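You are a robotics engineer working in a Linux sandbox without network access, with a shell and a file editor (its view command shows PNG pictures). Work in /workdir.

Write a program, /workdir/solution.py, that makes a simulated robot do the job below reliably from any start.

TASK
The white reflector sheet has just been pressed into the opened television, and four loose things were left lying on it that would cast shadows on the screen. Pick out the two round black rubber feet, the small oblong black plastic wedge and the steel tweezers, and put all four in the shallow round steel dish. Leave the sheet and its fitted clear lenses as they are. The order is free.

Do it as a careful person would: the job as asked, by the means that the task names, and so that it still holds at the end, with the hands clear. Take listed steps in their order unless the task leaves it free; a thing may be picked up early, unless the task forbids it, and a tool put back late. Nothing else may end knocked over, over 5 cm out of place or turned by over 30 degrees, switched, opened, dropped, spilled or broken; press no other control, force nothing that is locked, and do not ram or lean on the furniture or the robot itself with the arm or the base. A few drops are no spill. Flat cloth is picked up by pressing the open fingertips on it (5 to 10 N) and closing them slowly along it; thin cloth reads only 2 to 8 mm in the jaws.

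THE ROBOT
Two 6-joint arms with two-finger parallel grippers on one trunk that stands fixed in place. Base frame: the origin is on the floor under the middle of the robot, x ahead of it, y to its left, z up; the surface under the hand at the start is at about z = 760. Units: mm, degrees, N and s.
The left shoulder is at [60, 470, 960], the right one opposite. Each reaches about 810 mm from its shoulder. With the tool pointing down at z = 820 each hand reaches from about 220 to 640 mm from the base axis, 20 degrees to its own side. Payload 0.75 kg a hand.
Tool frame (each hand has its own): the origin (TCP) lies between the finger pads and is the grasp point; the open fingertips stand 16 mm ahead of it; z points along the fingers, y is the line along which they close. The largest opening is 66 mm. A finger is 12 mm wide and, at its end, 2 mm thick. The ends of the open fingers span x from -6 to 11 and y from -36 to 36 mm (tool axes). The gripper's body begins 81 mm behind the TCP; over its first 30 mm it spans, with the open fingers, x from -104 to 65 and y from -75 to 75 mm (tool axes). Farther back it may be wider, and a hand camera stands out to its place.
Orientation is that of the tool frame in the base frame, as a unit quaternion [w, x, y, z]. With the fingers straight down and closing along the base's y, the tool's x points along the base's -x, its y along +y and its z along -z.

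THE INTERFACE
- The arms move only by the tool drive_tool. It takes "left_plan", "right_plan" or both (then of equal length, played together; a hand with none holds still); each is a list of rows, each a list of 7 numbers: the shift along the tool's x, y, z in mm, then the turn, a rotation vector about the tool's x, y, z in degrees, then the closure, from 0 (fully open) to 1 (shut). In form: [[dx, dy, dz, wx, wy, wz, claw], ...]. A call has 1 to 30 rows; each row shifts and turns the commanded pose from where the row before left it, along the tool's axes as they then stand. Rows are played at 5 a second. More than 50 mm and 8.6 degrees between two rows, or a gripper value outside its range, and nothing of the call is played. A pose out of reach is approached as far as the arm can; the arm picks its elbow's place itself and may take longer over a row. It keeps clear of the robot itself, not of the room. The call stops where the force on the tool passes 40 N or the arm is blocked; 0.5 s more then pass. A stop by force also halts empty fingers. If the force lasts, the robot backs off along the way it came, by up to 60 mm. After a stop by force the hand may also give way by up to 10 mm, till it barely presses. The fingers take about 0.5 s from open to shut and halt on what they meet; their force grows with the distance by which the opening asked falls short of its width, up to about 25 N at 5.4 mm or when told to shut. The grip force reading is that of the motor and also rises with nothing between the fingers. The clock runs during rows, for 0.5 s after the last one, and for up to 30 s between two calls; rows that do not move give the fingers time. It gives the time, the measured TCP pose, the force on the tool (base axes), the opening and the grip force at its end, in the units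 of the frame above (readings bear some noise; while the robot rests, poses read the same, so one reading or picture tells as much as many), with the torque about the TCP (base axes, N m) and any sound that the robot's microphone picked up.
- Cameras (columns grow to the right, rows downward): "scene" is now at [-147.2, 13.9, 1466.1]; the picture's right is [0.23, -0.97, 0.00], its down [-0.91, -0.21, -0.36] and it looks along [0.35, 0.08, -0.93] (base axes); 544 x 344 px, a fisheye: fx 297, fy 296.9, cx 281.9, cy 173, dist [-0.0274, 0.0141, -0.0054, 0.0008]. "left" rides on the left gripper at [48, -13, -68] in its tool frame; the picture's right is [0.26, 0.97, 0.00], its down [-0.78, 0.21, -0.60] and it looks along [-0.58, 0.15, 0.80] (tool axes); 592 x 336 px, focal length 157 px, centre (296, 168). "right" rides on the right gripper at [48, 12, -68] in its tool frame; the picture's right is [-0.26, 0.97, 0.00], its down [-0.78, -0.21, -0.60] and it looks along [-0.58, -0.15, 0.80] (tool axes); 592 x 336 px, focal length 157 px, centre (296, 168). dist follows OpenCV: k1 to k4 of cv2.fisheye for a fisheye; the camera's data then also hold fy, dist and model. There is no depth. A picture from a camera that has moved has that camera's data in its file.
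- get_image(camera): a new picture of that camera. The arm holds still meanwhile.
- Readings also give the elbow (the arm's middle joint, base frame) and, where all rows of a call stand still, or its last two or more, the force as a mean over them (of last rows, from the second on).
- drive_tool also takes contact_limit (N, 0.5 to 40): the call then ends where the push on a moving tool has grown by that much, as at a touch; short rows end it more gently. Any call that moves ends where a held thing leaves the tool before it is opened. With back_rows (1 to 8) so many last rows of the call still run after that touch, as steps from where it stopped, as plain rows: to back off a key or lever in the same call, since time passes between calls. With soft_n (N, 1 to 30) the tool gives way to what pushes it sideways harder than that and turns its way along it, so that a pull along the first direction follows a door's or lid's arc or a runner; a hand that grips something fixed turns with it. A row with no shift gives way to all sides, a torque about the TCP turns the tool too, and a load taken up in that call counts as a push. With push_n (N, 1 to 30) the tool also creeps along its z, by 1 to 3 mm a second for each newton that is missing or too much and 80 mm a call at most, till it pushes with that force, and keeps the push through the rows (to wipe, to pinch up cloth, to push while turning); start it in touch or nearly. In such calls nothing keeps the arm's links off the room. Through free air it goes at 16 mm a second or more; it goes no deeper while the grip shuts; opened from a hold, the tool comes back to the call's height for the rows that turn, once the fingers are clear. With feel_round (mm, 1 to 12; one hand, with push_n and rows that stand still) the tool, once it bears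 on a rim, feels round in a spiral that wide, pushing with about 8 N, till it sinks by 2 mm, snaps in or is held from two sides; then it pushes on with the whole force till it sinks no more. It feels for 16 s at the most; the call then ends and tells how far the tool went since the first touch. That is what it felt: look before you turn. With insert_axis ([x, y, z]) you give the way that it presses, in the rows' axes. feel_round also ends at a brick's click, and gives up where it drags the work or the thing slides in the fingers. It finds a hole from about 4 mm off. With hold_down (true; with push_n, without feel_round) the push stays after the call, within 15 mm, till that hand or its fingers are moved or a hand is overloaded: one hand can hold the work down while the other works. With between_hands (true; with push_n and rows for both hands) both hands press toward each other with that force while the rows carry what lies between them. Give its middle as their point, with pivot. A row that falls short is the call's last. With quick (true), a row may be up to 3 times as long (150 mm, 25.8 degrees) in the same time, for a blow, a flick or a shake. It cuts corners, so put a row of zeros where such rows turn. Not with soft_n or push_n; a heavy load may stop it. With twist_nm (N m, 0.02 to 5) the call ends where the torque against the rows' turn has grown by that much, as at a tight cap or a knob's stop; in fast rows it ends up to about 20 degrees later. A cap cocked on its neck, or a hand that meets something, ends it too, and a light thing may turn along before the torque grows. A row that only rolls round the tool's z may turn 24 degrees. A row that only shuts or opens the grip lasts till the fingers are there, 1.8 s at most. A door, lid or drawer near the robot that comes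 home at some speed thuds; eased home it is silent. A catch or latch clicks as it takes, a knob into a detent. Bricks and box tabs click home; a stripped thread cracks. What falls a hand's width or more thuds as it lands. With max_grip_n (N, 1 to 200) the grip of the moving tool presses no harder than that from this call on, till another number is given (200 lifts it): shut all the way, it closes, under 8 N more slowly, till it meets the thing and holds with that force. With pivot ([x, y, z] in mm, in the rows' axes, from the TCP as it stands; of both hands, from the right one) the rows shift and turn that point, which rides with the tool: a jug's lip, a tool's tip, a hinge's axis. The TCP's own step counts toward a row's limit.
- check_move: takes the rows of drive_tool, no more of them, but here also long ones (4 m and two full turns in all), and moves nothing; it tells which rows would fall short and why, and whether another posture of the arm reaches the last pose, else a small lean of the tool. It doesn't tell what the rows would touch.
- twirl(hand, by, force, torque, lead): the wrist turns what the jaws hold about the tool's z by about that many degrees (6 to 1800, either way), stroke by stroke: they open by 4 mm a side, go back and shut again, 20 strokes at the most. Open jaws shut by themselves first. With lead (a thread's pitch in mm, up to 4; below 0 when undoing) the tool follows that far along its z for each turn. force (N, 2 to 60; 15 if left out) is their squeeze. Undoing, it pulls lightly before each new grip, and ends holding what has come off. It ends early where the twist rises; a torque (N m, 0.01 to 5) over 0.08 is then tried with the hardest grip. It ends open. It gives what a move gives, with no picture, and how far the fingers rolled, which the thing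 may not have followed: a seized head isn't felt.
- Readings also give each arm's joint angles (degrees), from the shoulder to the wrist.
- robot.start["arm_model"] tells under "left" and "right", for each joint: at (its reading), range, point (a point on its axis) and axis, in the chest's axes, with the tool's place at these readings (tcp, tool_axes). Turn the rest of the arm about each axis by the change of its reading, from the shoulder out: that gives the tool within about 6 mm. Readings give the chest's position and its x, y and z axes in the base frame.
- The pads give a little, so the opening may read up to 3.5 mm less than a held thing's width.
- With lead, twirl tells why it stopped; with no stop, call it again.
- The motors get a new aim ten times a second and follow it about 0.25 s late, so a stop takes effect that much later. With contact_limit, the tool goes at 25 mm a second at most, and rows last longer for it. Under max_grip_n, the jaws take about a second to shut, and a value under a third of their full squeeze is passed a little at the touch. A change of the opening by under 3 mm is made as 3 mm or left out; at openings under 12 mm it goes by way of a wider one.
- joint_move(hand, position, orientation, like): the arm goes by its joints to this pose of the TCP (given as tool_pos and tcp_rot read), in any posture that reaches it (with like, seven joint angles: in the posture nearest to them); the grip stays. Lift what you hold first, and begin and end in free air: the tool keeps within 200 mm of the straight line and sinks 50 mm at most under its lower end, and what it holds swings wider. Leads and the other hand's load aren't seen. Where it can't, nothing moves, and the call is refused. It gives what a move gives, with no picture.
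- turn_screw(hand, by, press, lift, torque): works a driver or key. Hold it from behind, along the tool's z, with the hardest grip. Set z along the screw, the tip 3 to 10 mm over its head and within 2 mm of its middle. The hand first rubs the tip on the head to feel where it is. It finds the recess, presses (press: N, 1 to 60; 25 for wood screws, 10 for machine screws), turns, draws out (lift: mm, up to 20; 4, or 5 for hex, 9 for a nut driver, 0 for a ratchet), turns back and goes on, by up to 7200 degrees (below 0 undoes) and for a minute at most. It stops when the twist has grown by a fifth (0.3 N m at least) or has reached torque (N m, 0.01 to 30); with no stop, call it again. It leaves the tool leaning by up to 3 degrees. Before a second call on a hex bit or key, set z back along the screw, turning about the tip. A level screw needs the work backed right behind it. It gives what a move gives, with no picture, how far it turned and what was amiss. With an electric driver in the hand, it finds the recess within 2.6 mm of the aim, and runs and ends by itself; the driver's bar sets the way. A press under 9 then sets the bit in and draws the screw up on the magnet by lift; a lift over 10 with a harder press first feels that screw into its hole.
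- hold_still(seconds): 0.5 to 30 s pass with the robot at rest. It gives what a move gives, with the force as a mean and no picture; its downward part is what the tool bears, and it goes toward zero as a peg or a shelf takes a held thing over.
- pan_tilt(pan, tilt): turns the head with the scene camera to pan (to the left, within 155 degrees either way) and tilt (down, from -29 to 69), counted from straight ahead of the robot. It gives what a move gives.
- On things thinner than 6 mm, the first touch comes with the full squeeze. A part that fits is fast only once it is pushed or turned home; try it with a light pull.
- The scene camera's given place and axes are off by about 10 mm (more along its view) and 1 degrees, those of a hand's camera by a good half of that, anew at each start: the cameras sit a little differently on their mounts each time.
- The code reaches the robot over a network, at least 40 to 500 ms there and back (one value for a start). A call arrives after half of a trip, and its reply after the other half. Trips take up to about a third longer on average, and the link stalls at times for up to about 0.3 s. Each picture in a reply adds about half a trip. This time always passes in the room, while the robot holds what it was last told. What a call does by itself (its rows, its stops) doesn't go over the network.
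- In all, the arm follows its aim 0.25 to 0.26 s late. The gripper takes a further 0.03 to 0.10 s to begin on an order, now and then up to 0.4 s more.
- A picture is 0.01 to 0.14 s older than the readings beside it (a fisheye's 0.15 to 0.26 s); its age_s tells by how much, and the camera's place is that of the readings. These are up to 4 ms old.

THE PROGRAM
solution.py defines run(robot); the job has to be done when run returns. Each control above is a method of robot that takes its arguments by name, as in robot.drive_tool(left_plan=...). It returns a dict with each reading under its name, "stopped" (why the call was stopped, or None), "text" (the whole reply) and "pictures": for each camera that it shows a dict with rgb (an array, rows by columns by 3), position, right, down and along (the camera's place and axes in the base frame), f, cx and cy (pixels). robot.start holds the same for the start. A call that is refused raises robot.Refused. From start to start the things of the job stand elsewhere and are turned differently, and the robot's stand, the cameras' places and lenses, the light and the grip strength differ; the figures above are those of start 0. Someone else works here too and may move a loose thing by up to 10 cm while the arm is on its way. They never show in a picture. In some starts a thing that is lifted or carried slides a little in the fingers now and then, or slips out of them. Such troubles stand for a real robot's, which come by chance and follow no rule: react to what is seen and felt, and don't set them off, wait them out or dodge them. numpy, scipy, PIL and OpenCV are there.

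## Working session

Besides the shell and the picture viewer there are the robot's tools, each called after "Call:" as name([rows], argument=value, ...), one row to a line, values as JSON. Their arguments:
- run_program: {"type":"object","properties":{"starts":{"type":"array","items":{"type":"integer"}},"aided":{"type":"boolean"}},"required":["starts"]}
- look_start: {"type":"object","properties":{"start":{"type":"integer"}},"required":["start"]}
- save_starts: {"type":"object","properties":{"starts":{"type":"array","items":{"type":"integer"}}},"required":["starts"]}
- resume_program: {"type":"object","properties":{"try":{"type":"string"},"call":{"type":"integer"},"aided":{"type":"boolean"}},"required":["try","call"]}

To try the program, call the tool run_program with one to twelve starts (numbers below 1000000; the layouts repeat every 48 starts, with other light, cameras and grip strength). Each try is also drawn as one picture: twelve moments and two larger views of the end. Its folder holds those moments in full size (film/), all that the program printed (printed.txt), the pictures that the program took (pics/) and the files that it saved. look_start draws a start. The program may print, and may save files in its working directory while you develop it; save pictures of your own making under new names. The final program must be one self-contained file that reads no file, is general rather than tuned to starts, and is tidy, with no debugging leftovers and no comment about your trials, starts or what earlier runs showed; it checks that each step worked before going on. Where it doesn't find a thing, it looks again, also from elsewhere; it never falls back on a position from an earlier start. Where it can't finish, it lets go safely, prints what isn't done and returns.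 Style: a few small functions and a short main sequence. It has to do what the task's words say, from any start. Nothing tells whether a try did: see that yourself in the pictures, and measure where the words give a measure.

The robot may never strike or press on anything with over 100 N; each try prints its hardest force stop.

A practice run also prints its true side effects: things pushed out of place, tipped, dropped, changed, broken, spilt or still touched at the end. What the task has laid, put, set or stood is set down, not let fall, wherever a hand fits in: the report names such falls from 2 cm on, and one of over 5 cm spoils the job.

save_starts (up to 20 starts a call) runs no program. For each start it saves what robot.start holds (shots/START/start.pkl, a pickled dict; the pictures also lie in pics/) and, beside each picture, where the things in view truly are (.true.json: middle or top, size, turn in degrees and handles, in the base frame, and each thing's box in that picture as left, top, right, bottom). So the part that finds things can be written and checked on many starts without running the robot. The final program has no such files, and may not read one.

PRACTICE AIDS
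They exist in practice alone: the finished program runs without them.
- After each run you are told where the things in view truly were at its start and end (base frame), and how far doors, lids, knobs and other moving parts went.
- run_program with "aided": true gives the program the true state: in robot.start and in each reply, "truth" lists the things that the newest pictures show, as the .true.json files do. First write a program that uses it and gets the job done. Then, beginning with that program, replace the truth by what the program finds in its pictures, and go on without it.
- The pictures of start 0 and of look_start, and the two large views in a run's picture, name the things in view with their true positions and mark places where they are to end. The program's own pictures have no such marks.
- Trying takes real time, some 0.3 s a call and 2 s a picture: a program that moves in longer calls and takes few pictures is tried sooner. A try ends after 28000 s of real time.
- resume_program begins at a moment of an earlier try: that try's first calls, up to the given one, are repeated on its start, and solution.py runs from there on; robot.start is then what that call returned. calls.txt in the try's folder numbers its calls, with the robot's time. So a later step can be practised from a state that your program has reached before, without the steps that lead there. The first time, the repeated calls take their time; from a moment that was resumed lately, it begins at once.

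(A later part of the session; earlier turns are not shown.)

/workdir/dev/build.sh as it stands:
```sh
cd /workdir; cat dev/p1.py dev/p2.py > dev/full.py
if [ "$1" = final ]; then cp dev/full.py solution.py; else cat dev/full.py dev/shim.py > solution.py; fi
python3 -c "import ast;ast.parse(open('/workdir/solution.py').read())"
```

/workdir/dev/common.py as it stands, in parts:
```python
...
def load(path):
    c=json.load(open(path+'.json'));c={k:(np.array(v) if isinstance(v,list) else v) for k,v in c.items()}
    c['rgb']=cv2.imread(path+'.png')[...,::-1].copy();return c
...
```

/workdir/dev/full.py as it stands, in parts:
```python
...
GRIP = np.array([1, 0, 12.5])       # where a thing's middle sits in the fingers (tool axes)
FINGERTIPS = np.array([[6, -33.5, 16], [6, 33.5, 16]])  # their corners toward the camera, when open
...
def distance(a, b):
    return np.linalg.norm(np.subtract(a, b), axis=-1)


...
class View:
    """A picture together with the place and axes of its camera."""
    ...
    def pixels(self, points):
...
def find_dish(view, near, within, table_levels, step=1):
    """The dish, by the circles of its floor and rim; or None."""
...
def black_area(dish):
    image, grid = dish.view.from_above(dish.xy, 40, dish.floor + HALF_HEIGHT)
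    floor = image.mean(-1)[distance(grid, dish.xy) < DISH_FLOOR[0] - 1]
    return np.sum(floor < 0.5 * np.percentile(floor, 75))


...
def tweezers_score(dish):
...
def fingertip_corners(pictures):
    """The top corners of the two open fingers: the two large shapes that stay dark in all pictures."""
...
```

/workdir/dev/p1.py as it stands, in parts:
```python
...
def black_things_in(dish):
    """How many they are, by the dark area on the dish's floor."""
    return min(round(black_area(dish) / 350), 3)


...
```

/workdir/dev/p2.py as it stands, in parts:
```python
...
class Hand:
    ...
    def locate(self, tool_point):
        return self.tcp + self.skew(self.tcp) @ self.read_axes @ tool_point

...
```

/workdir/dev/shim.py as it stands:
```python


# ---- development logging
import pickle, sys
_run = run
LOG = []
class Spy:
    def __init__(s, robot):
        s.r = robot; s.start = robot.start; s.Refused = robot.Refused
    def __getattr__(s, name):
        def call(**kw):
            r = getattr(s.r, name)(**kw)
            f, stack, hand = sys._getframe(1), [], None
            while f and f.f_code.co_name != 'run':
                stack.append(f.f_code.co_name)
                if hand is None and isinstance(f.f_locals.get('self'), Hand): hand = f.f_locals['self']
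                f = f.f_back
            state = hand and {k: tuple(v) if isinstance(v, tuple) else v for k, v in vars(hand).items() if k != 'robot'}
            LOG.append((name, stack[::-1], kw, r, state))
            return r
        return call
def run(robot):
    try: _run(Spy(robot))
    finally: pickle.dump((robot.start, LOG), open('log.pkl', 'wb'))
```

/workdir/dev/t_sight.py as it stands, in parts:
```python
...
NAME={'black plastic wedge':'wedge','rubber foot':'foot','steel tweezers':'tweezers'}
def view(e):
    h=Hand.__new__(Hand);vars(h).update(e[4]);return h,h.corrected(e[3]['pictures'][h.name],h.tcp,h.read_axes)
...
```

```bash
cd /workdir; cat > dev/t_sum.py <<'E'
import sys,pickle;sys.path.insert(0,'dev');from full import *
from t_sight import view,NAME
from multiprocessing import Pool
def one(run):
    st,L=pickle.load(open(f'runs/{run}/log.pkl','rb'));out=[];D=[]
    for i,e in enumerate(L):
        if e[0]=='get_image' and 'check_dish' in e[1]:
            h,v=view(e);d=find_dish(v,h.locate(GRIP)[:2],60,h.sheet_z-11+np.arange(-9,10,3))
            out.append(f'{i}:'+('None' if d is None else '%d/%.2f'%(black_area(d),tweezers_score(d))))
        if e[0]=='get_image':
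            D+=[(i,np.array(t['centre'][:2])) for t in e[3].get('truth',[]) if 'dish' in t['name']]
    moves=[(j,round(float(distance(a,b)))) for (i,a),(j,b) in zip(D,D[1:]) if distance(a,b)>4]
    dr=[(i,e) for i,e in enumerate(L) if e[0]=='drive_tool']
    j6=min((abs(e[3][e[4]['name']+'_joint angles'][5]),i) for i,e in dr)
    fz=max((e[3][e[4]['name']+'_force'][2],i) for i,e in dr)
    stops=[(i,(e[3]['stopped'] or 'reach')[-60:-35] or 'reach') for i,e in dr if e[3]['stopped'] or 'out of reach' in e[3]['text']]
    snd=[(i,l) for i,e in dr for l in e[3]['text'].split('\n') if 'thud' in l or 'sound' in l or 'heard' in l]
    nf=sum(e[0]=='get_image' and 'straddle' in e[1] for e in L)//2;npk=sum(e[0]=='drive_tool' and e[1][-3:-1]==['pick','fingers'] for e in L)
    return f'{run} '+' '.join(out)+f'\n    dishmoves {moves} j6 {j6} fz {fz} stops {stops} {snd} straddles {nf}/{npk}'
if __name__=='__main__': print('\n'.join(Pool(2).map(one,sys.argv[1:])))
E
python3 dev/t_sum.py $(ls runs | grep ^022)
```

```text
022_start0 17:4/0.35 60:291/0.33 101:611/0.42 146:610/0.41 188:938/0.43 221:914/0.43 262:1217/0.92
    dishmoves [(58, 5)] j6 (16.2, 93) fz (9.7, 137) stops [] [] straddles 6/6
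022_start2 17:39/0.30 59:352/0.29 100:651/0.38 140:1042/0.41 182:994/0.38 225:1578/0.91
    dishmoves [(57, 4), (98, 4)] j6 (9.2, 131) fz (9.9, 217) stops [] [] straddles 5/5
022_start20 17:6/0.34 61:4/0.32 102:262/0.32 139:264/0.33 184:571/0.36 221:572/0.39 260:883/0.44 292:884/0.46 319:887/0.47 360:1167/0.90
    dishmoves [] j6 (12.2, 352) fz (9.5, 274) stops [(311, 'ng left the tool; the com')] [] straddles 9/9
022_start3 17:127/0.31 58:265/0.32 99:658/0.39 139:920/0.37 181:932/0.38 223:1125/0.90
    dishmoves [] j6 (12.1, 133) fz (10.4, 90) stops [] [] straddles 5/5
022_start7 17:1/0.36 59:279/0.35 106:297/0.35 147:619/0.37 183:615/0.39 243:940/0.42 276:936/0.43 318:1127/0.89
    dishmoves [(57, 4)] j6 (14.5, 310) fz (10.4, 51) stops [] [] straddles 8/7
022_start9 17:17/0.31 83:1/0.32 124:262/0.29 157:257/0.32 198:572/0.34 233:572/0.31 275:901/0.35 307:872/0.35 344:938/0.89
    dishmoves [(122, 6)] j6 (12.7, 336) fz (9.7, 135) stops [] [] straddles 9/8
```

```bash
cd /workdir; sed -i 's|return min(round(black_area(dish) / 350), 3)|return min(int(black_area(dish) / 310 + 0.4), 3)|' dev/p1.py; sh dev/build.sh; python3 dev/lg.py 022_start20 308 330 | cut -c1-180
```

```text
308 PIC right move/pick/straddle/follow/look 770.8 D[532,-179,774] T[460,83,773]
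309 401 r move/pick/fingers [450.5  71.8 788.4] lag [1.1 0.9 7.7] r [ 0.3 -0.2 -0.2] F [-14.4 -22.4   4.9] g 9.0  
310 402 r move/pick/rise [450.9  73.1 793.6] lag [ -4.2  -5.7 -28.1] r [-2.1  1.6  0.1] F [ 8.7 11.8 -8. ] g 9.0  
311 404 r move/pick/rise [451.3  73.  846.2] lag [0. 0. 0.] r [0. 0. 0.] F [2.6 3.1 0.9] g 0.0 stopped in row 4 (right hand): the held thing left 
312 405 r move/pick/rise [448.9  69.6 845.5] lag [ -2.4  -3.4 -17.2] r [-1.2  0.8 -0.3] F [-0.3 -0.7 -6.3] g 0.0  
313 406 r move/pick/rise [448.7  69.2 856.4] lag [ -2.6  -3.8 -23.6] r [-1.7  1.1 -0.3] F [-2.  -3.3 -9.5] g 0.0  
314 408 r move/pick/rise [448.9  69.6 863.6] lag [ -2.4  -3.4 -22.8] r [-1.7  1.1 -0.2] F [-2.5 -3.1 -8.8] g 0.0  
315 409 r survey/clear_hands/clear/let_go/fingers [449.3  69.9 864.8] lag [ -2.   -3.1 -21.6] r [-1.6  1.  -0.2] F [ 7.9 12.4 -5. ] g 10.1  
316 412 r survey/clear_hands/clear/park/go [ 330.  -328.7 1000.4] lag [-0.9  0.8 -2.1] r [ 1.1  0.1 -0.1] F [12.4  7.3  1.3] g 65.9  
317 PIC scene survey None D[532,-179,774] T[461,82,773]
318 416 r check_dish/hover_over_dish/views_round/go [ 533.1 -181.7  876.5] lag [-0.8 -2.2  3.2] r [ 1.  -0.2 -0.3] F [-24.8 -14.7  -2.3] g 65.9  
319 PIC right check_dish/hover_over_dish/views_round/look 770.8 W[542,-199,770] D[532,-179,774] F[548,-162,770] F[519,-166,770] T[461,82,773]
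320 419 r move/pick/sight/views_round/go [442.7  68.1 879.5] lag [-2.5 -1.5  7.2] r [ 0.1  0.1 -0.1] F [-15.6 -23.6   0.9] g 65.9  
321 PIC right move/pick/sight/views_round/look 770.8 D[532,-179,774] T[461,82,773]
322 421 r move/pick/go [450.7  76.6 855.3] lag [-1.3  3.2 13.1] r [ 1.2 -0.6 -0.1] F [3.6 7.2 6.1] g 65.9  
323 PIC right move/pick/follow/look 770.8 D[532,-179,774] T[461,82,773]
324 422 r move/pick/straddle/lower [452.3  74.1 823.5] lag [-3.1  0.1  6.3] r [ 0.3  0.  -0.2] F [-16.9 -23.7   2.4] g 32.0  
325 423 r move/pick/straddle/lower [454.9  76.7 813.1] lag [-2.8 -0.1  6.6] r [ 0.3  0.1 -0.3] F [-17.2 -24.8   4.4] g 32.0  
326 424 r move/pick/straddle/lower [455.7  78.1 809.3] lag [-2.1  0.6  7.3] r [ 0.3 -0.1  0.1] F [-13.3 -18.4   5.1] g 32.0  
327 425 r move/pick/straddle/lower [456.6  79.2 809.9] lag [-0.7  2.1 10.9] r [ 0.6 -0.5  0.2] F [-3.4 -6.6  4.4] g 32.0  
328 426 r move/pick/straddle/lower [457.   78.7 807.8] lag [ 1.   3.  11.8] r [ 1.  -0.7  0. ] F [5.4 7.7 5.3] g 32.0  
329 426 r move/pick/straddle/lower [456.3  78.5 804.1] lag [ 1.9  3.8 11.1] r [ 1.1 -0.7 -0.2] F [-5.  -8.   3.2] g 32.0  
330 PIC right move/pick/straddle/follow/look 770.8 D[532,-179,774] T[461,82,773]
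```

Call:
run_program(starts=[5,6,8,10,11,12,13,15], aided=true)

```text
start 5: the program ran to its end; ended at 263 s after 227 calls; force stops 0; side effects: none; picture: runs/023_start5/film.png
truly, at the start (base frame, mm): black plastic wedge middle [441.0, -50.0, 776.0], turned -84.0 degrees; steel screw dish middle [390.0, -222.0, 774.0], turned -4.0 degrees; rubber foot middle [450.0, 40.0, 775.0], turned -89.0 degrees; steel tweezers middle [439.0, 92.0, 773.0], turned -4.0 degrees; sprung leg of the steel tweezers middle [438.0, 92.0, 776.0], turned to 3.4 degrees (shut 0.0, open 4.0); white reflector sheet middle [451.0, 199.0, 782.0], its own corners [[251.0, 548.0, 809.0], [251.0, -148.0, 809.0], [652.0, -148.0, 808.0], [652.0, 548.0, 808.0]], 100% lying open; opened television middle [450.0, 198.0, 788.0], turned -90.0 degrees; heart pattern blanket middle [635.0, 93.0, 761.0], its own corners [[260.0, 583.0, 761.0], [260.0, -365.0, 761.0], [1010.0, -365.0, 761.0], [1010.0, 432.0, 761.0]], 100% lying open; red probe of the LED tester middle [600.0, -273.0, 766.0], turned -98.0 degrees; black probe of the LED tester middle [630.0, -273.0, 766.0], turned -98.0 degrees
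truly, at the end (base frame, mm): black plastic wedge middle [397.0, -247.0, 770.0], turned -158.0 degrees; steel screw dish middle [394.0, -225.0, 774.0], turned -5.0 degrees; rubber foot middle [407.0, -211.0, 770.0], turned -114.0 degrees; rubber foot middle [378.0, -217.0, 770.0], turned -118.0 degrees; steel tweezers middle [417.0, -220.0, 781.0], turned 24.0 degrees; sprung leg of the steel tweezers middle [416.0, -220.0, 784.0], turned to 3.4 degrees (shut 0.0, open 4.0); white reflector sheet middle [452.0, 200.0, 782.0], its own corners [[252.0, 549.0, 808.0], [252.0, -147.0, 808.0], [653.0, -146.0, 809.0], [653.0, 549.0, 809.0]], 100% lying open; opened television middle [450.0, 199.0, 788.0], turned -90.0 degrees; black lead of the multimeter middle [399.0, 588.0, 746.0]; red lead of the multimeter middle [439.0, 589.0, 758.0]; red probe of the LED tester middle [600.0, -273.0, 766.0], turned -98.0 degrees; black probe of the LED tester middle [630.0, -273.0, 766.0], turned -98.0 degrees
truly, parts that move: sprung leg of the steel tweezers turns from 0 (shut) to 4 (open) degrees: 3.4 at the start, 3.2 to 3.4 on the way, 3.4 at the end; top drawer of the chest slides from 0 (shut) to 380 (open) mm: 0 at the start, 0 to 0 on the way, 0 at the end
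All four things lie in the dish.

start 6: the program ran to its end; ended at 324 s after 283 calls; force stops 0; side effects: none; picture: runs/023_start6/film.png
truly, at the start (base frame, mm): black plastic wedge middle [441.0, 0.0, 777.0], turned -82.0 degrees; steel screw dish middle [404.0, -219.0, 774.0], turned 34.0 degrees; rubber foot middle [450.0, 50.0, 776.0], turned -90.0 degrees; rubber foot middle [450.0, 90.0, 775.0], turned -87.0 degrees; steel tweezers middle [439.0, 142.0, 773.0], turned -4.0 degrees; white reflector sheet middle [451.0, 249.0, 782.0], its own corners [[251.0, 598.0, 809.0], [251.0, -98.0, 809.0], [652.0, -98.0, 808.0], [652.0, 598.0, 808.0]], 100% lying open; sprung leg of the steel tweezers middle [438.0, 142.0, 776.0], turned to 3.4 degrees (shut 0.0, open 4.0); opened television middle [450.0, 248.0, 788.0], turned -90.0 degrees; red probe of the LED tester middle [600.0, -223.0, 766.0], turned -98.0 degrees; heart pattern blanket middle [635.0, 143.0, 761.0], its own corners [[260.0, 633.0, 761.0], [260.0, -315.0, 761.0], [1010.0, -315.0, 761.0], [1010.0, 482.0, 761.0]], 100% lying open; black probe of the LED tester middle [630.0, -223.0, 766.0], turned -98.0 degrees
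truly, at the end (base frame, mm): black plastic wedge middle [412.0, -240.0, 770.0], turned -151.0 degrees; steel screw dish middle [411.0, -220.0, 774.0], turned 35.0 degrees; rubber foot middle [424.0, -202.0, 770.0], turned -117.0 degrees; rubber foot middle [392.0, -213.0, 770.0], turned -102.0 degrees; steel tweezers middle [432.0, -212.0, 781.0], turned 26.0 degrees; sprung leg of the steel tweezers middle [431.0, -212.0, 784.0], turned to 3.4 degrees (shut 0.0, open 4.0); white reflector sheet middle [453.0, 249.0, 782.0], its own corners [[252.0, 598.0, 808.0], [253.0, -98.0, 808.0], [653.0, -98.0, 810.0], [653.0, 598.0, 809.0]], 100% lying open; opened television middle [450.0, 249.0, 788.0], turned -90.0 degrees; red probe of the LED tester middle [600.0, -223.0, 766.0], turned -98.0 degrees; black lead of the multimeter middle [399.0, 638.0, 746.0]; red lead of the multimeter middle [439.0, 639.0, 758.0]; black probe of the LED tester middle [630.0, -223.0, 766.0], turned -98.0 degrees
truly, parts that move: sprung leg of the steel tweezers turns from 0 (shut) to 4 (open) degrees: 3.4 at the start, 3.3 to 3.6 on the way, 3.4 at the end; top drawer of the chest slides from 0 (shut) to 380 (open) mm: 0 at the start, 0 to 0 on the way, 0 at the end
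All four things lie in the dish.

start 8: the program ran to its end; ended at 450 s after 336 calls; force stops 0; side effects: none; picture: runs/023_start8/film.png
truly, at the start (base frame, mm): black plastic wedge middle [441.0, 50.0, 777.0], turned -83.0 degrees; steel screw dish middle [448.0, -141.0, 774.0], turned 73.0 degrees; rubber foot middle [450.0, 100.0, 776.0], turned -91.0 degrees; rubber foot middle [450.0, 140.0, 775.0], turned -88.0 degrees; steel tweezers middle [439.0, 192.0, 773.0], turned -4.0 degrees; sprung leg of the steel tweezers middle [438.0, 192.0, 776.0], turned to 3.4 degrees (shut 0.0, open 4.0); white reflector sheet middle [451.0, 299.0, 782.0], its own corners [[251.0, 648.0, 809.0], [251.0, -48.0, 809.0], [652.0, -48.0, 808.0], [652.0, 648.0, 808.0]], 100% lying open; opened television middle [450.0, 298.0, 788.0], turned -90.0 degrees; heart pattern blanket middle [635.0, 193.0, 761.0], its own corners [[260.0, 683.0, 761.0], [260.0, -265.0, 761.0], [1010.0, -265.0, 761.0], [1010.0, 532.0, 761.0]], 100% lying open; red probe of the LED tester middle [600.0, -173.0, 766.0], turned -98.0 degrees; black probe of the LED tester middle [630.0, -173.0, 766.0], turned -98.0 degrees
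truly, at the end (base frame, mm): black plastic wedge middle [460.0, -156.0, 770.0], turned 26.0 degrees; steel screw dish middle [451.0, -138.0, 774.0], turned 74.0 degrees; steel tweezers middle [476.0, -131.0, 782.0], turned 23.0 degrees; white reflector sheet middle [451.0, 299.0, 782.0], its own corners [[252.0, 649.0, 808.0], [250.0, -47.0, 809.0], [651.0, -48.0, 808.0], [653.0, 648.0, 809.0]], 100% lying open; opened television middle [450.0, 298.0, 788.0], turned -90.0 degrees; sprung leg of the steel tweezers middle [475.0, -132.0, 785.0], turned to 3.4 degrees (shut 0.0, open 4.0); red probe of the LED tester middle [600.0, -173.0, 766.0], turned -98.0 degrees; black probe of the LED tester middle [630.0, -173.0, 766.0], turned -98.0 degrees; black lead of the multimeter middle [399.0, 688.0, 746.0]; red lead of the multimeter middle [439.0, 689.0, 758.0]; heart pattern blanket middle [635.0, 193.0, 761.0], its own corners [[260.0, 683.0, 761.0], [260.0, -265.0, 761.0], [1010.0, -265.0, 761.0], [1010.0, 532.0, 761.0]], 100% lying open
truly, parts that move: sprung leg of the steel tweezers turns from 0 (shut) to 4 (open) degrees: 3.4 at the start, 2.8 to 3.6 on the way, 3.4 at the end; top drawer of the chest slides from 0 (shut) to 380 (open) mm: 0 at the start, 0 to 0 on the way, 0 at the end
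All four things lie in the dish.

start 10: the program ran to its end; ended at 429 s after 301 calls; force stops 0; side effects: none; picture: runs/023_start10/film.png
truly, at the start (base frame, mm): black plastic wedge middle [441.0, 0.0, 777.0], turned -82.0 degrees; steel screw dish middle [403.0, -276.0, 774.0], turned 98.0 degrees; rubber foot middle [450.0, 49.0, 776.0], turned -89.0 degrees; rubber foot middle [450.0, 90.0, 775.0], turned -87.0 degrees; steel tweezers middle [439.0, 142.0, 773.0], turned -4.0 degrees; white reflector sheet middle [451.0, 249.0, 782.0], its own corners [[251.0, 598.0, 809.0], [251.0, -98.0, 809.0], [652.0, -98.0, 808.0], [652.0, 598.0, 808.0]], 100% lying open; opened television middle [450.0, 248.0, 788.0], turned -90.0 degrees; sprung leg of the steel tweezers middle [438.0, 142.0, 776.0], turned to 3.4 degrees (shut 0.0, open 4.0); red probe of the LED tester middle [600.0, -223.0, 766.0], turned -98.0 degrees; black probe of the LED tester middle [630.0, -223.0, 766.0], turned -98.0 degrees; heart pattern blanket middle [635.0, 143.0, 761.0], its own corners [[260.0, 633.0, 761.0], [260.0, -315.0, 761.0], [1010.0, -315.0, 761.0], [1010.0, 482.0, 761.0]], 100% lying open
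truly, at the end (base frame, mm): black plastic wedge middle [402.0, -298.0, 770.0], turned -156.0 degrees; steel screw dish middle [400.0, -274.0, 774.0], turned 99.0 degrees; rubber foot middle [412.0, -262.0, 770.0], turned -93.0 degrees; rubber foot middle [383.0, -263.0, 770.0], turned -109.0 degrees; steel tweezers middle [428.0, -264.0, 782.0], turned 25.0 degrees; sprung leg of the steel tweezers middle [427.0, -264.0, 785.0], turned to 3.4 degrees (shut 0.0, open 4.0); white reflector sheet middle [453.0, 249.0, 782.0], its own corners [[251.0, 597.0, 808.0], [253.0, -99.0, 808.0], [654.0, -97.0, 811.0], [652.0, 598.0, 809.0]], 100% lying open; opened television middle [451.0, 248.0, 788.0], turned -90.0 degrees; red probe of the LED tester middle [600.0, -223.0, 766.0], turned -98.0 degrees; black lead of the multimeter middle [399.0, 638.0, 746.0]; red lead of the multimeter middle [439.0, 639.0, 758.0]; black probe of the LED tester middle [630.0, -223.0, 766.0], turned -98.0 degrees
truly, parts that move: sprung leg of the steel tweezers turns from 0 (shut) to 4 (open) degrees: 3.4 at the start, 3 to 3.6 on the way, 3.4 at the end; top drawer of the chest slides from 0 (shut) to 380 (open) mm: 0 at the start, 0 to 0 on the way, 0 at the end
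All four things lie in the dish.

start 11: the program ran to its end; ended at 383 s after 336 calls; force stops 0; side effects: none; picture: runs/023_start11/film.png
truly, at the start (base frame, mm): black plastic wedge middle [442.0, 50.0, 777.0], turned -80.0 degrees; steel screw dish middle [497.0, -210.0, 774.0], turned 9.0 degrees; rubber foot middle [450.0, 100.0, 776.0], turned -90.0 degrees; rubber foot middle [450.0, 140.0, 775.0], turned -89.0 degrees; steel tweezers middle [439.0, 192.0, 773.0], turned -4.0 degrees; sprung leg of the steel tweezers middle [438.0, 192.0, 776.0], turned to 3.4 degrees (shut 0.0, open 4.0); white reflector sheet middle [451.0, 299.0, 782.0], its own corners [[251.0, 648.0, 809.0], [251.0, -48.0, 809.0], [652.0, -48.0, 808.0], [652.0, 648.0, 808.0]], 100% lying open; opened television middle [450.0, 298.0, 788.0], turned -90.0 degrees; heart pattern blanket middle [635.0, 193.0, 761.0], its own corners [[260.0, 683.0, 761.0], [260.0, -265.0, 761.0], [1010.0, -265.0, 761.0], [1010.0, 532.0, 761.0]], 100% lying open; red probe of the LED tester middle [600.0, -173.0, 766.0], turned -98.0 degrees; black probe of the LED tester middle [630.0, -173.0, 766.0], turned -98.0 degrees
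truly, at the end (base frame, mm): black plastic wedge middle [514.0, -225.0, 770.0], turned 23.0 degrees; steel screw dish middle [500.0, -206.0, 774.0], turned 11.0 degrees; rubber foot middle [484.0, -195.0, 770.0], turned -99.0 degrees; steel tweezers middle [523.0, -199.0, 781.0], turned 24.0 degrees; white reflector sheet middle [452.0, 298.0, 782.0], its own corners [[251.0, 646.0, 808.0], [253.0, -50.0, 808.0], [653.0, -48.0, 810.0], [652.0, 648.0, 809.0]], 100% lying open; opened television middle [450.0, 298.0, 788.0], turned -90.0 degrees; sprung leg of the steel tweezers middle [522.0, -199.0, 784.0], turned to 3.4 degrees (shut 0.0, open 4.0); red probe of the LED tester middle [600.0, -173.0, 766.0], turned -98.0 degrees; black probe of the LED tester middle [630.0, -173.0, 766.0], turned -98.0 degrees; black lead of the multimeter middle [399.0, 688.0, 746.0]; red lead of the multimeter middle [439.0, 689.0, 758.0]; heart pattern blanket middle [635.0, 193.0, 761.0], its own corners [[260.0, 683.0, 761.0], [260.0, -265.0, 761.0], [1010.0, -265.0, 761.0], [1010.0, 532.0, 761.0]], 100% lying open
truly, parts that move: sprung leg of the steel tweezers turns from 0 (shut) to 4 (open) degrees: 3.4 at the start, 3.3 to 3.4 on the way, 3.4 at the end; top drawer of the chest slides from 0 (shut) to 380 (open) mm: 0 at the start, 0 to 0 on the way, 0 at the end
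All four things lie in the dish.

start 12: the program ran to its end; ended at 315 s after 243 calls; force stops 0; side effects: none; picture: runs/023_start12/film.png
truly, at the start (base frame, mm): black plastic wedge middle [441.0, -50.0, 777.0], turned -84.0 degrees; steel screw dish middle [410.0, -241.0, 774.0], turned -87.0 degrees; rubber foot middle [450.0, 0.0, 776.0], turned -95.0 degrees; steel tweezers middle [439.0, 92.0, 773.0], turned -4.0 degrees; sprung leg of the steel tweezers middle [438.0, 92.0, 776.0], turned to 3.4 degrees (shut 0.0, open 4.0); white reflector sheet middle [451.0, 199.0, 782.0], its own corners [[251.0, 548.0, 809.0], [251.0, -148.0, 809.0], [652.0, -148.0, 808.0], [652.0, 548.0, 808.0]], 100% lying open; opened television middle [450.0, 198.0, 788.0], turned -90.0 degrees; red probe of the LED tester middle [600.0, -272.0, 766.0], turned -98.0 degrees; heart pattern blanket middle [635.0, 93.0, 761.0], its own corners [[260.0, 583.0, 761.0], [260.0, -365.0, 761.0], [1010.0, -365.0, 761.0], [1010.0, 432.0, 761.0]], 100% lying open; black probe of the LED tester middle [630.0, -272.0, 766.0], turned -98.0 degrees
truly, at the end (base frame, mm): black plastic wedge middle [421.0, -255.0, 770.0], turned -158.0 degrees; steel screw dish middle [412.0, -228.0, 774.0], turned -87.0 degrees; rubber foot middle [426.0, -219.0, 770.0], turned -121.0 degrees; rubber foot middle [394.0, -218.0, 770.0], turned -123.0 degrees; steel tweezers middle [440.0, -219.0, 782.0], turned 23.0 degrees; sprung leg of the steel tweezers middle [439.0, -220.0, 785.0], turned to 3.4 degrees (shut 0.0, open 4.0); white reflector sheet middle [453.0, 199.0, 782.0], its own corners [[252.0, 547.0, 808.0], [253.0, -148.0, 808.0], [654.0, -147.0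, 810.0], [653.0, 548.0, 809.0]], 100% lying open; opened television middle [450.0, 199.0, 788.0], turned -90.0 degrees; black lead of the multimeter middle [399.0, 588.0, 746.0]; red lead of the multimeter middle [439.0, 590.0, 758.0]; red probe of the LED tester middle [600.0, -272.0, 766.0], turned -98.0 degrees; black probe of the LED tester middle [629.0, -272.0, 766.0], turned -98.0 degrees
truly, parts that move: sprung leg of the steel tweezers turns from 0 (shut) to 4 (open) degrees: 3.4 at the start, 3.3 to 3.6 on the way, 3.4 at the end; top drawer of the chest slides from 0 (shut) to 380 (open) mm: 0 at the start, 0 to 0 on the way, 0 at the end
All four things lie in the dish.

start 13: the program ran to its end; ended at 260 s after 243 calls; force stops 0; side effects: none; picture: runs/023_start13/film.png
truly, at the start (base frame, mm): black plastic wedge middle [441.0, 0.0, 777.0], turned -83.0 degrees; steel screw dish middle [421.0, -272.0, 774.0], turned 106.0 degrees; rubber foot middle [450.0, 50.0, 776.0], turned -90.0 degrees; rubber foot middle [450.0, 90.0, 775.0], turned -88.0 degrees; steel tweezers middle [439.0, 142.0, 773.0], turned -4.0 degrees; sprung leg of the steel tweezers middle [438.0, 142.0, 776.0], turned to 3.4 degrees (shut 0.0, open 4.0); white reflector sheet middle [451.0, 249.0, 782.0], its own corners [[251.0, 598.0, 809.0], [251.0, -98.0, 809.0], [652.0, -98.0, 808.0], [652.0, 598.0, 808.0]], 100% lying open; opened television middle [450.0, 248.0, 788.0], turned -90.0 degrees; red probe of the LED tester middle [600.0, -223.0, 766.0], turned -98.0 degrees; black probe of the LED tester middle [630.0, -223.0, 766.0], turned -98.0 degrees; heart pattern blanket middle [635.0, 143.0, 761.0], its own corners [[260.0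, 633.0, 761.0], [260.0, -315.0, 761.0], [1010.0, -315.0, 761.0], [1010.0, 482.0, 761.0]], 100% lying open
truly, at the end (base frame, mm): black plastic wedge middle [441.0, 0.0, 777.0], turned -83.0 degrees; steel screw dish middle [421.0, -272.0, 774.0], turned 106.0 degrees; rubber foot middle [450.0, 50.0, 776.0], turned -90.0 degrees; rubber foot middle [450.0, 90.0, 775.0], turned -88.0 degrees; steel tweezers middle [439.0, 142.0, 773.0], turned -4.0 degrees; white reflector sheet middle [451.0, 249.0, 782.0], its own corners [[251.0, 598.0, 809.0], [251.0, -98.0, 809.0], [652.0, -98.0, 808.0], [652.0, 598.0, 808.0]], 100% lying open; opened television middle [450.0, 248.0, 788.0], turned -90.0 degrees; sprung leg of the steel tweezers middle [438.0, 142.0, 776.0], turned to 3.4 degrees (shut 0.0, open 4.0); black lead of the multimeter middle [399.0, 638.0, 746.0]; red probe of the LED tester middle [600.0, -223.0, 766.0], turned -98.0 degrees; red lead of the multimeter middle [439.0, 639.0, 758.0]; black probe of the LED tester middle [630.0, -223.0, 766.0], turned -98.0 degrees
truly, parts that move: sprung leg of the steel tweezers turns from 0 (shut) to 4 (open) degrees: 3.4 at the start, 3.4 to 3.4 on the way, 3.4 at the end
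Trying again: the right camera does not show the fingertips
Trying again: the right camera does not show the fingertips
Trying again: the right camera does not show the fingertips
Trying again: the right camera does not show the fingertips
Trying again: the right camera does not show the fingertips
Trying again: the right camera does not show the fingertips
Trying again: the right camera does not show the fingertips
Trying again: the right camera does not show the fingertips
Trying again: the right camera does not show the fingertips
Trying again: the right camera does not show the fingertips
Trying again: the right camera does not show the fingertips
Trying again: the right camera does not show the fingertips
Trying again: the right camera does not show the fingertips
Trying again: the right camera does not show the fingertips
Trying again: the right camera does not show the fingertips
Trying again: the right camera does not show the fingertips
Trying again: the right camera does not show the fingertips
Trying again: the right camera does not show the fingertips
Trying again: the right camera does not show the fingertips
Trying again: the right camera does not show the fingertips
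Not done: the dish shows 0 of the 3 black things, and no tweezers.

start 15: the program ran to its end; ended at 238 s after 243 calls; force stops 0; side effects: none; picture: runs/023_start15/film.png
truly, at the start (base frame, mm): black plastic wedge middle [441.0, -50.0, 777.0], turned -83.0 degrees; steel screw dish middle [501.0, -313.0, 774.0], turned 6.0 degrees; rubber foot middle [450.0, 0.0, 776.0], turned -90.0 degrees; rubber foot middle [450.0, 40.0, 775.0], turned -89.0 degrees; steel tweezers middle [439.0, 92.0, 773.0], turned -4.0 degrees; sprung leg of the steel tweezers middle [438.0, 92.0, 776.0], turned to 3.4 degrees (shut 0.0, open 4.0); white reflector sheet middle [451.0, 199.0, 782.0], its own corners [[251.0, 548.0, 809.0], [251.0, -148.0, 809.0], [652.0, -148.0, 808.0], [652.0, 548.0, 808.0]], 100% lying open; opened television middle [450.0, 198.0, 788.0], turned -90.0 degrees; heart pattern blanket middle [635.0, 93.0, 761.0], its own corners [[260.0, 583.0, 761.0], [260.0, -365.0, 761.0], [1010.0, -365.0, 761.0], [1010.0, 432.0, 761.0]], 100% lying open; red probe of the LED tester middle [600.0, -273.0, 766.0], turned -98.0 degrees; black probe of the LED tester middle [630.0, -273.0, 766.0], turned -98.0 degrees
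truly, at the end (base frame, mm): black plastic wedge middle [441.0, -50.0, 777.0], turned -83.0 degrees; steel screw dish middle [501.0, -313.0, 774.0], turned 6.0 degrees; rubber foot middle [450.0, 0.0, 776.0], turned -90.0 degrees; rubber foot middle [450.0, 40.0, 775.0], turned -89.0 degrees; steel tweezers middle [439.0, 92.0, 773.0], turned -4.0 degrees; white reflector sheet middle [451.0, 199.0, 782.0], its own corners [[251.0, 548.0, 809.0], [251.0, -148.0, 809.0], [652.0, -148.0, 808.0], [652.0, 548.0, 808.0]], 100% lying open; opened television middle [450.0, 198.0, 788.0], turned -90.0 degrees; black lead of the multimeter middle [399.0, 588.0, 746.0]; red probe of the multimeter middle [423.0, 604.0, 764.0], turned 0.0 degrees; red lead of the multimeter middle [439.0, 589.0, 758.0]; red probe of the LED tester middle [600.0, -273.0, 766.0], turned -98.0 degrees; black probe of the LED tester middle [630.0, -273.0, 766.0], turned -98.0 degrees; sprung leg of the steel tweezers middle [438.0, 92.0, 776.0], turned to 3.4 degrees (shut 0.0, open 4.0)
truly, parts that move: sprung leg of the steel tweezers turns from 0 (shut) to 4 (open) degrees: 3.4 at the start, 3.4 to 3.4 on the way, 3.4 at the end
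Trying again: the right camera does not show the fingertips
Trying again: the right camera does not show the fingertips
Trying again: the right camera does not show the fingertips
Trying again: the right camera does not show the fingertips
Trying again: the right camera does not show the fingertips
Trying again: the right camera does not show the fingertips
Trying again: the right camera does not show the fingertips
Trying again: the right camera does not show the fingertips
Trying again: the right camera does not show the fingertips
Trying again: the right camera does not show the fingertips
Trying again: the right camera does not show the fingertips
Trying again: the right camera does not show the fingertips
Trying again: the right camera does not show the fingertips
Trying again: the right camera does not show the fingertips
Trying again: the right camera does not show the fingertips
Trying again: the right camera does not show the fingertips
Trying again: the right camera does not show the fingertips
Trying again: the right camera does not show the fingertips
Trying again: the right camera does not show the fingertips
Trying again: the right camera does not show the fingertips
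Not done: the dish shows 0 of the 3 black things, and no tweezers.
```

```bash
cd /workdir; cat > dev/v_tips.py <<'E'
import sys,pickle;sys.path.insert(0,'dev');from full import *
np.set_printoptions(precision=1,suppress=True,linewidth=200)
def sets(run):
    st,L=pickle.load(open(f'runs/{run}/log.pkl','rb'));out=[];cur=[]
    for e in L:
        if e[0]=='get_image' and 'calibrate' in e[1]:
            cur.append(e)
            if len(cur)==5: out.append(cur);cur=[]
    seen=set();return [c for c in out if c[0][2]['camera'] not in seen and not seen.add(c[0][2]['camera'])]
def seat(c):
    P=[list(e[3]['pictures'].values())[0] for e in c];s=c[-1][4]
    corners=fingertip_corners(P);given,tips=View(P[-1]),s['tcp']+FINGERTIPS@s['read_axes'].T
    r=least_squares(lambda error:(given.pixels(tips-s['read_axes']@error)-corners).ravel(),np.zeros(3))
    return P,corners,r,given.pixels(tips)
if __name__=='__main__':
  ims=[]
  for run in sys.argv[1:]:
    for c in sets(run):
        P,corners,r,nom=seat(c);print(run,c[0][2]['camera'],corners.ravel(),'nom',nom.ravel(),r.x,r.fun)
        o=np.max([p['rgb'] for p in P],0)[60:235,140:450,::-1];o=cv2.resize(o,None,fx=2.4,fy=2.4)
        for p in corners: cv2.circle(o,tuple(((p-[140,60])*2.4).astype(int).tolist()),5,(0,0,255),1)
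        for p in nom: cv2.circle(o,tuple(((p-[140,60])*2.4).astype(int).tolist()),3,(255,0,0),1)
        cv2.rectangle(o,(72,72),(72+600,72+276),(0,255,0),1);ims.append(o)
  while len(ims)%2: ims.append(0*ims[0])
  cv2.imwrite('dev/m.png',np.vstack([np.hstack(ims[i:i+2]) for i in range(0,min(len(ims),4),2)]))
E
python3 dev/v_tips.py 023_start13 023_start15 $(ls runs | grep -E '^02[23]' | grep -v -E 'start1[35]')
```

```text
023_start13 right [194.9  90.1 342.1 131.1] nom [243.8 154.5 353.  128.5] [-21.4   9.9   5.2] [ 11.   40.3  -9.7 -35.4]
023_start15 right [196.9  90.1 364.9 118.4] nom [240.4 155.2 349.2 129.2] [-24.8  -0.2  14.5] [ 10.4  37.4  -8.9 -32.1]
022_start0 right [234.6 164.4 342.4 139.4] nom [241.6 152.9 352.2 126.2] [5.1 6.5 2.9] [-0. -0.  0.  0.]
022_start0 left [237.4 120.9 358.9 151.6] nom [242.5 127.7 350.7 153.9] [-6.7  0.7  8.1] [-0.1  0.4  0.1 -0.4]
022_start2 right [246.9 148.1 354.4 121.4] nom [240.7 152.6 351.3 126. ] [-0.1 -3.  -4.4] [-0.1 -0.3  0.1  0.2]
022_start2 left [233.4 106.9 351.6 138.4] nom [242.6 128.9 351.  154.9] [-11.    5.2   0.5] [-0.1  0.4  0.1 -0.5]
022_start20 right [240.9 152.6 353.1 125.4] nom [244.2 154.6 352.7 128.9] [-2.9  0.2  2. ] [-0.  -0.1  0.   0.1]
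022_start20 left [237.4 121.9 351.6 150.1] nom [241.5 128.9 349.4 154.8] [-4.8  1.7  2.7] [-0.   0.1  0.  -0.1]
022_start3 right [239.1 151.4 341.1 126.1] nom [244.  153.2 353.9 126.8] [ 0.7  5.7 -6.1] [-0.1 -0.2  0.   0.2]
022_start3 left [231.4 127.4 356.6 158.6] nom [242.5 129.7 350.6 155.3] [-5.3  2.5 11.8] [-0.2  0.8  0.2 -0.9]
022_start7 right [237.4 147.1 349.6 118.9] nom [240.1 153.9 349.6 127.8] [-4.8 -0.4 -0.4] [-0.1 -0.3  0.1  0.2]
022_start7 left [241.4 113.4 356.4 142.1] nom [240.4 126.8 349.8 153. ] [-7.9 -0.2  0.3] [ 0.  -0.2 -0.   0.2]
022_start9 right [236.9 147.6 351.4 118.6] nom [241.3 156.3 349.5 130.4] [-7.1 -1.   1.4] [-0.  -0.2  0.   0.2]
022_start9 left [235.9 126.6 344.9 154.4] nom [239.5 127.4 348.9 153.7] [ 0.7  2.2 -0.4] [-0.2  0.8  0.2 -0.9]
023_start10 right [231.6 160.9 345.6 134.1] nom [240.6 155.5 349.5 129.5] [-0.9  3.6  6. ] [ 0.  0. -0. -0.]
023_start10 left [240.4 122.4 349.6 149.4] nom [240.1 128.  349.2 154.1] [-2.6  0.4 -1.6] [-0.   0.1  0.  -0.1]
023_start11 right [244.4 139.4 365.1 107.6] nom [243.8 154.5 353.  128.7] [-10.6  -6.    2. ] [-0.2 -0.6  0.1  0.5]
023_start11 left [242.6 116.4 351.9 144.1] nom [241.9 129.5 349.8 155.4] [-6.4  0.8 -3.1] [-0.   0.1  0.  -0.1]
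023_start12 right [234.6 154.1 345.4 127.1] nom [241.8 152.8 352.2 126.2] [-1.   4.   1.3] [-0.  -0.1  0.   0.1]
023_start12 left [242.6 133.9 344.6 159.4] nom [242.7 128.  351.2 154.2] [ 5.9  0.7 -3.4] [-0.2  0.7  0.2 -0.8]
023_start5 right [241.4 146.6 353.1 119.4] nom [242.9 154.7 352.  128.7] [-4.9 -1.1 -1. ] [ 0.1  0.2 -0.  -0.2]
023_start5 left [250.1 123.6 357.9 150.9] nom [241.2 128.9 349.8 154.8] [-3.5 -4.3 -1.4] [-0.1  0.4  0.1 -0.4]
023_start6 right [248.1 153.9 355.1 128.4] nom [240.5 155.3 348.5 129.4] [ 1.3 -4.1 -1.9] [ 0.  0. -0. -0.]
023_start6 left [242.9 124.6 345.6 148.9] nom [240.1 127.3 349.1 153.2] [ 1.   0.1 -6.6] [ 0.1 -0.2 -0.1  0.3]
023_start8 right [238.9 148.6 351.6 120.4] nom [239.6 153.9 350.1 127.3] [-3.5 -1.1 -0.3] [-0.1 -0.2  0.   0.2]
023_start8 left [238.1 126.6 350.6 154.6] nom [242.2 126.2 351.  152.6] [-0.5  1.4  3.2] [-0.1  0.4  0.1 -0.5]
```

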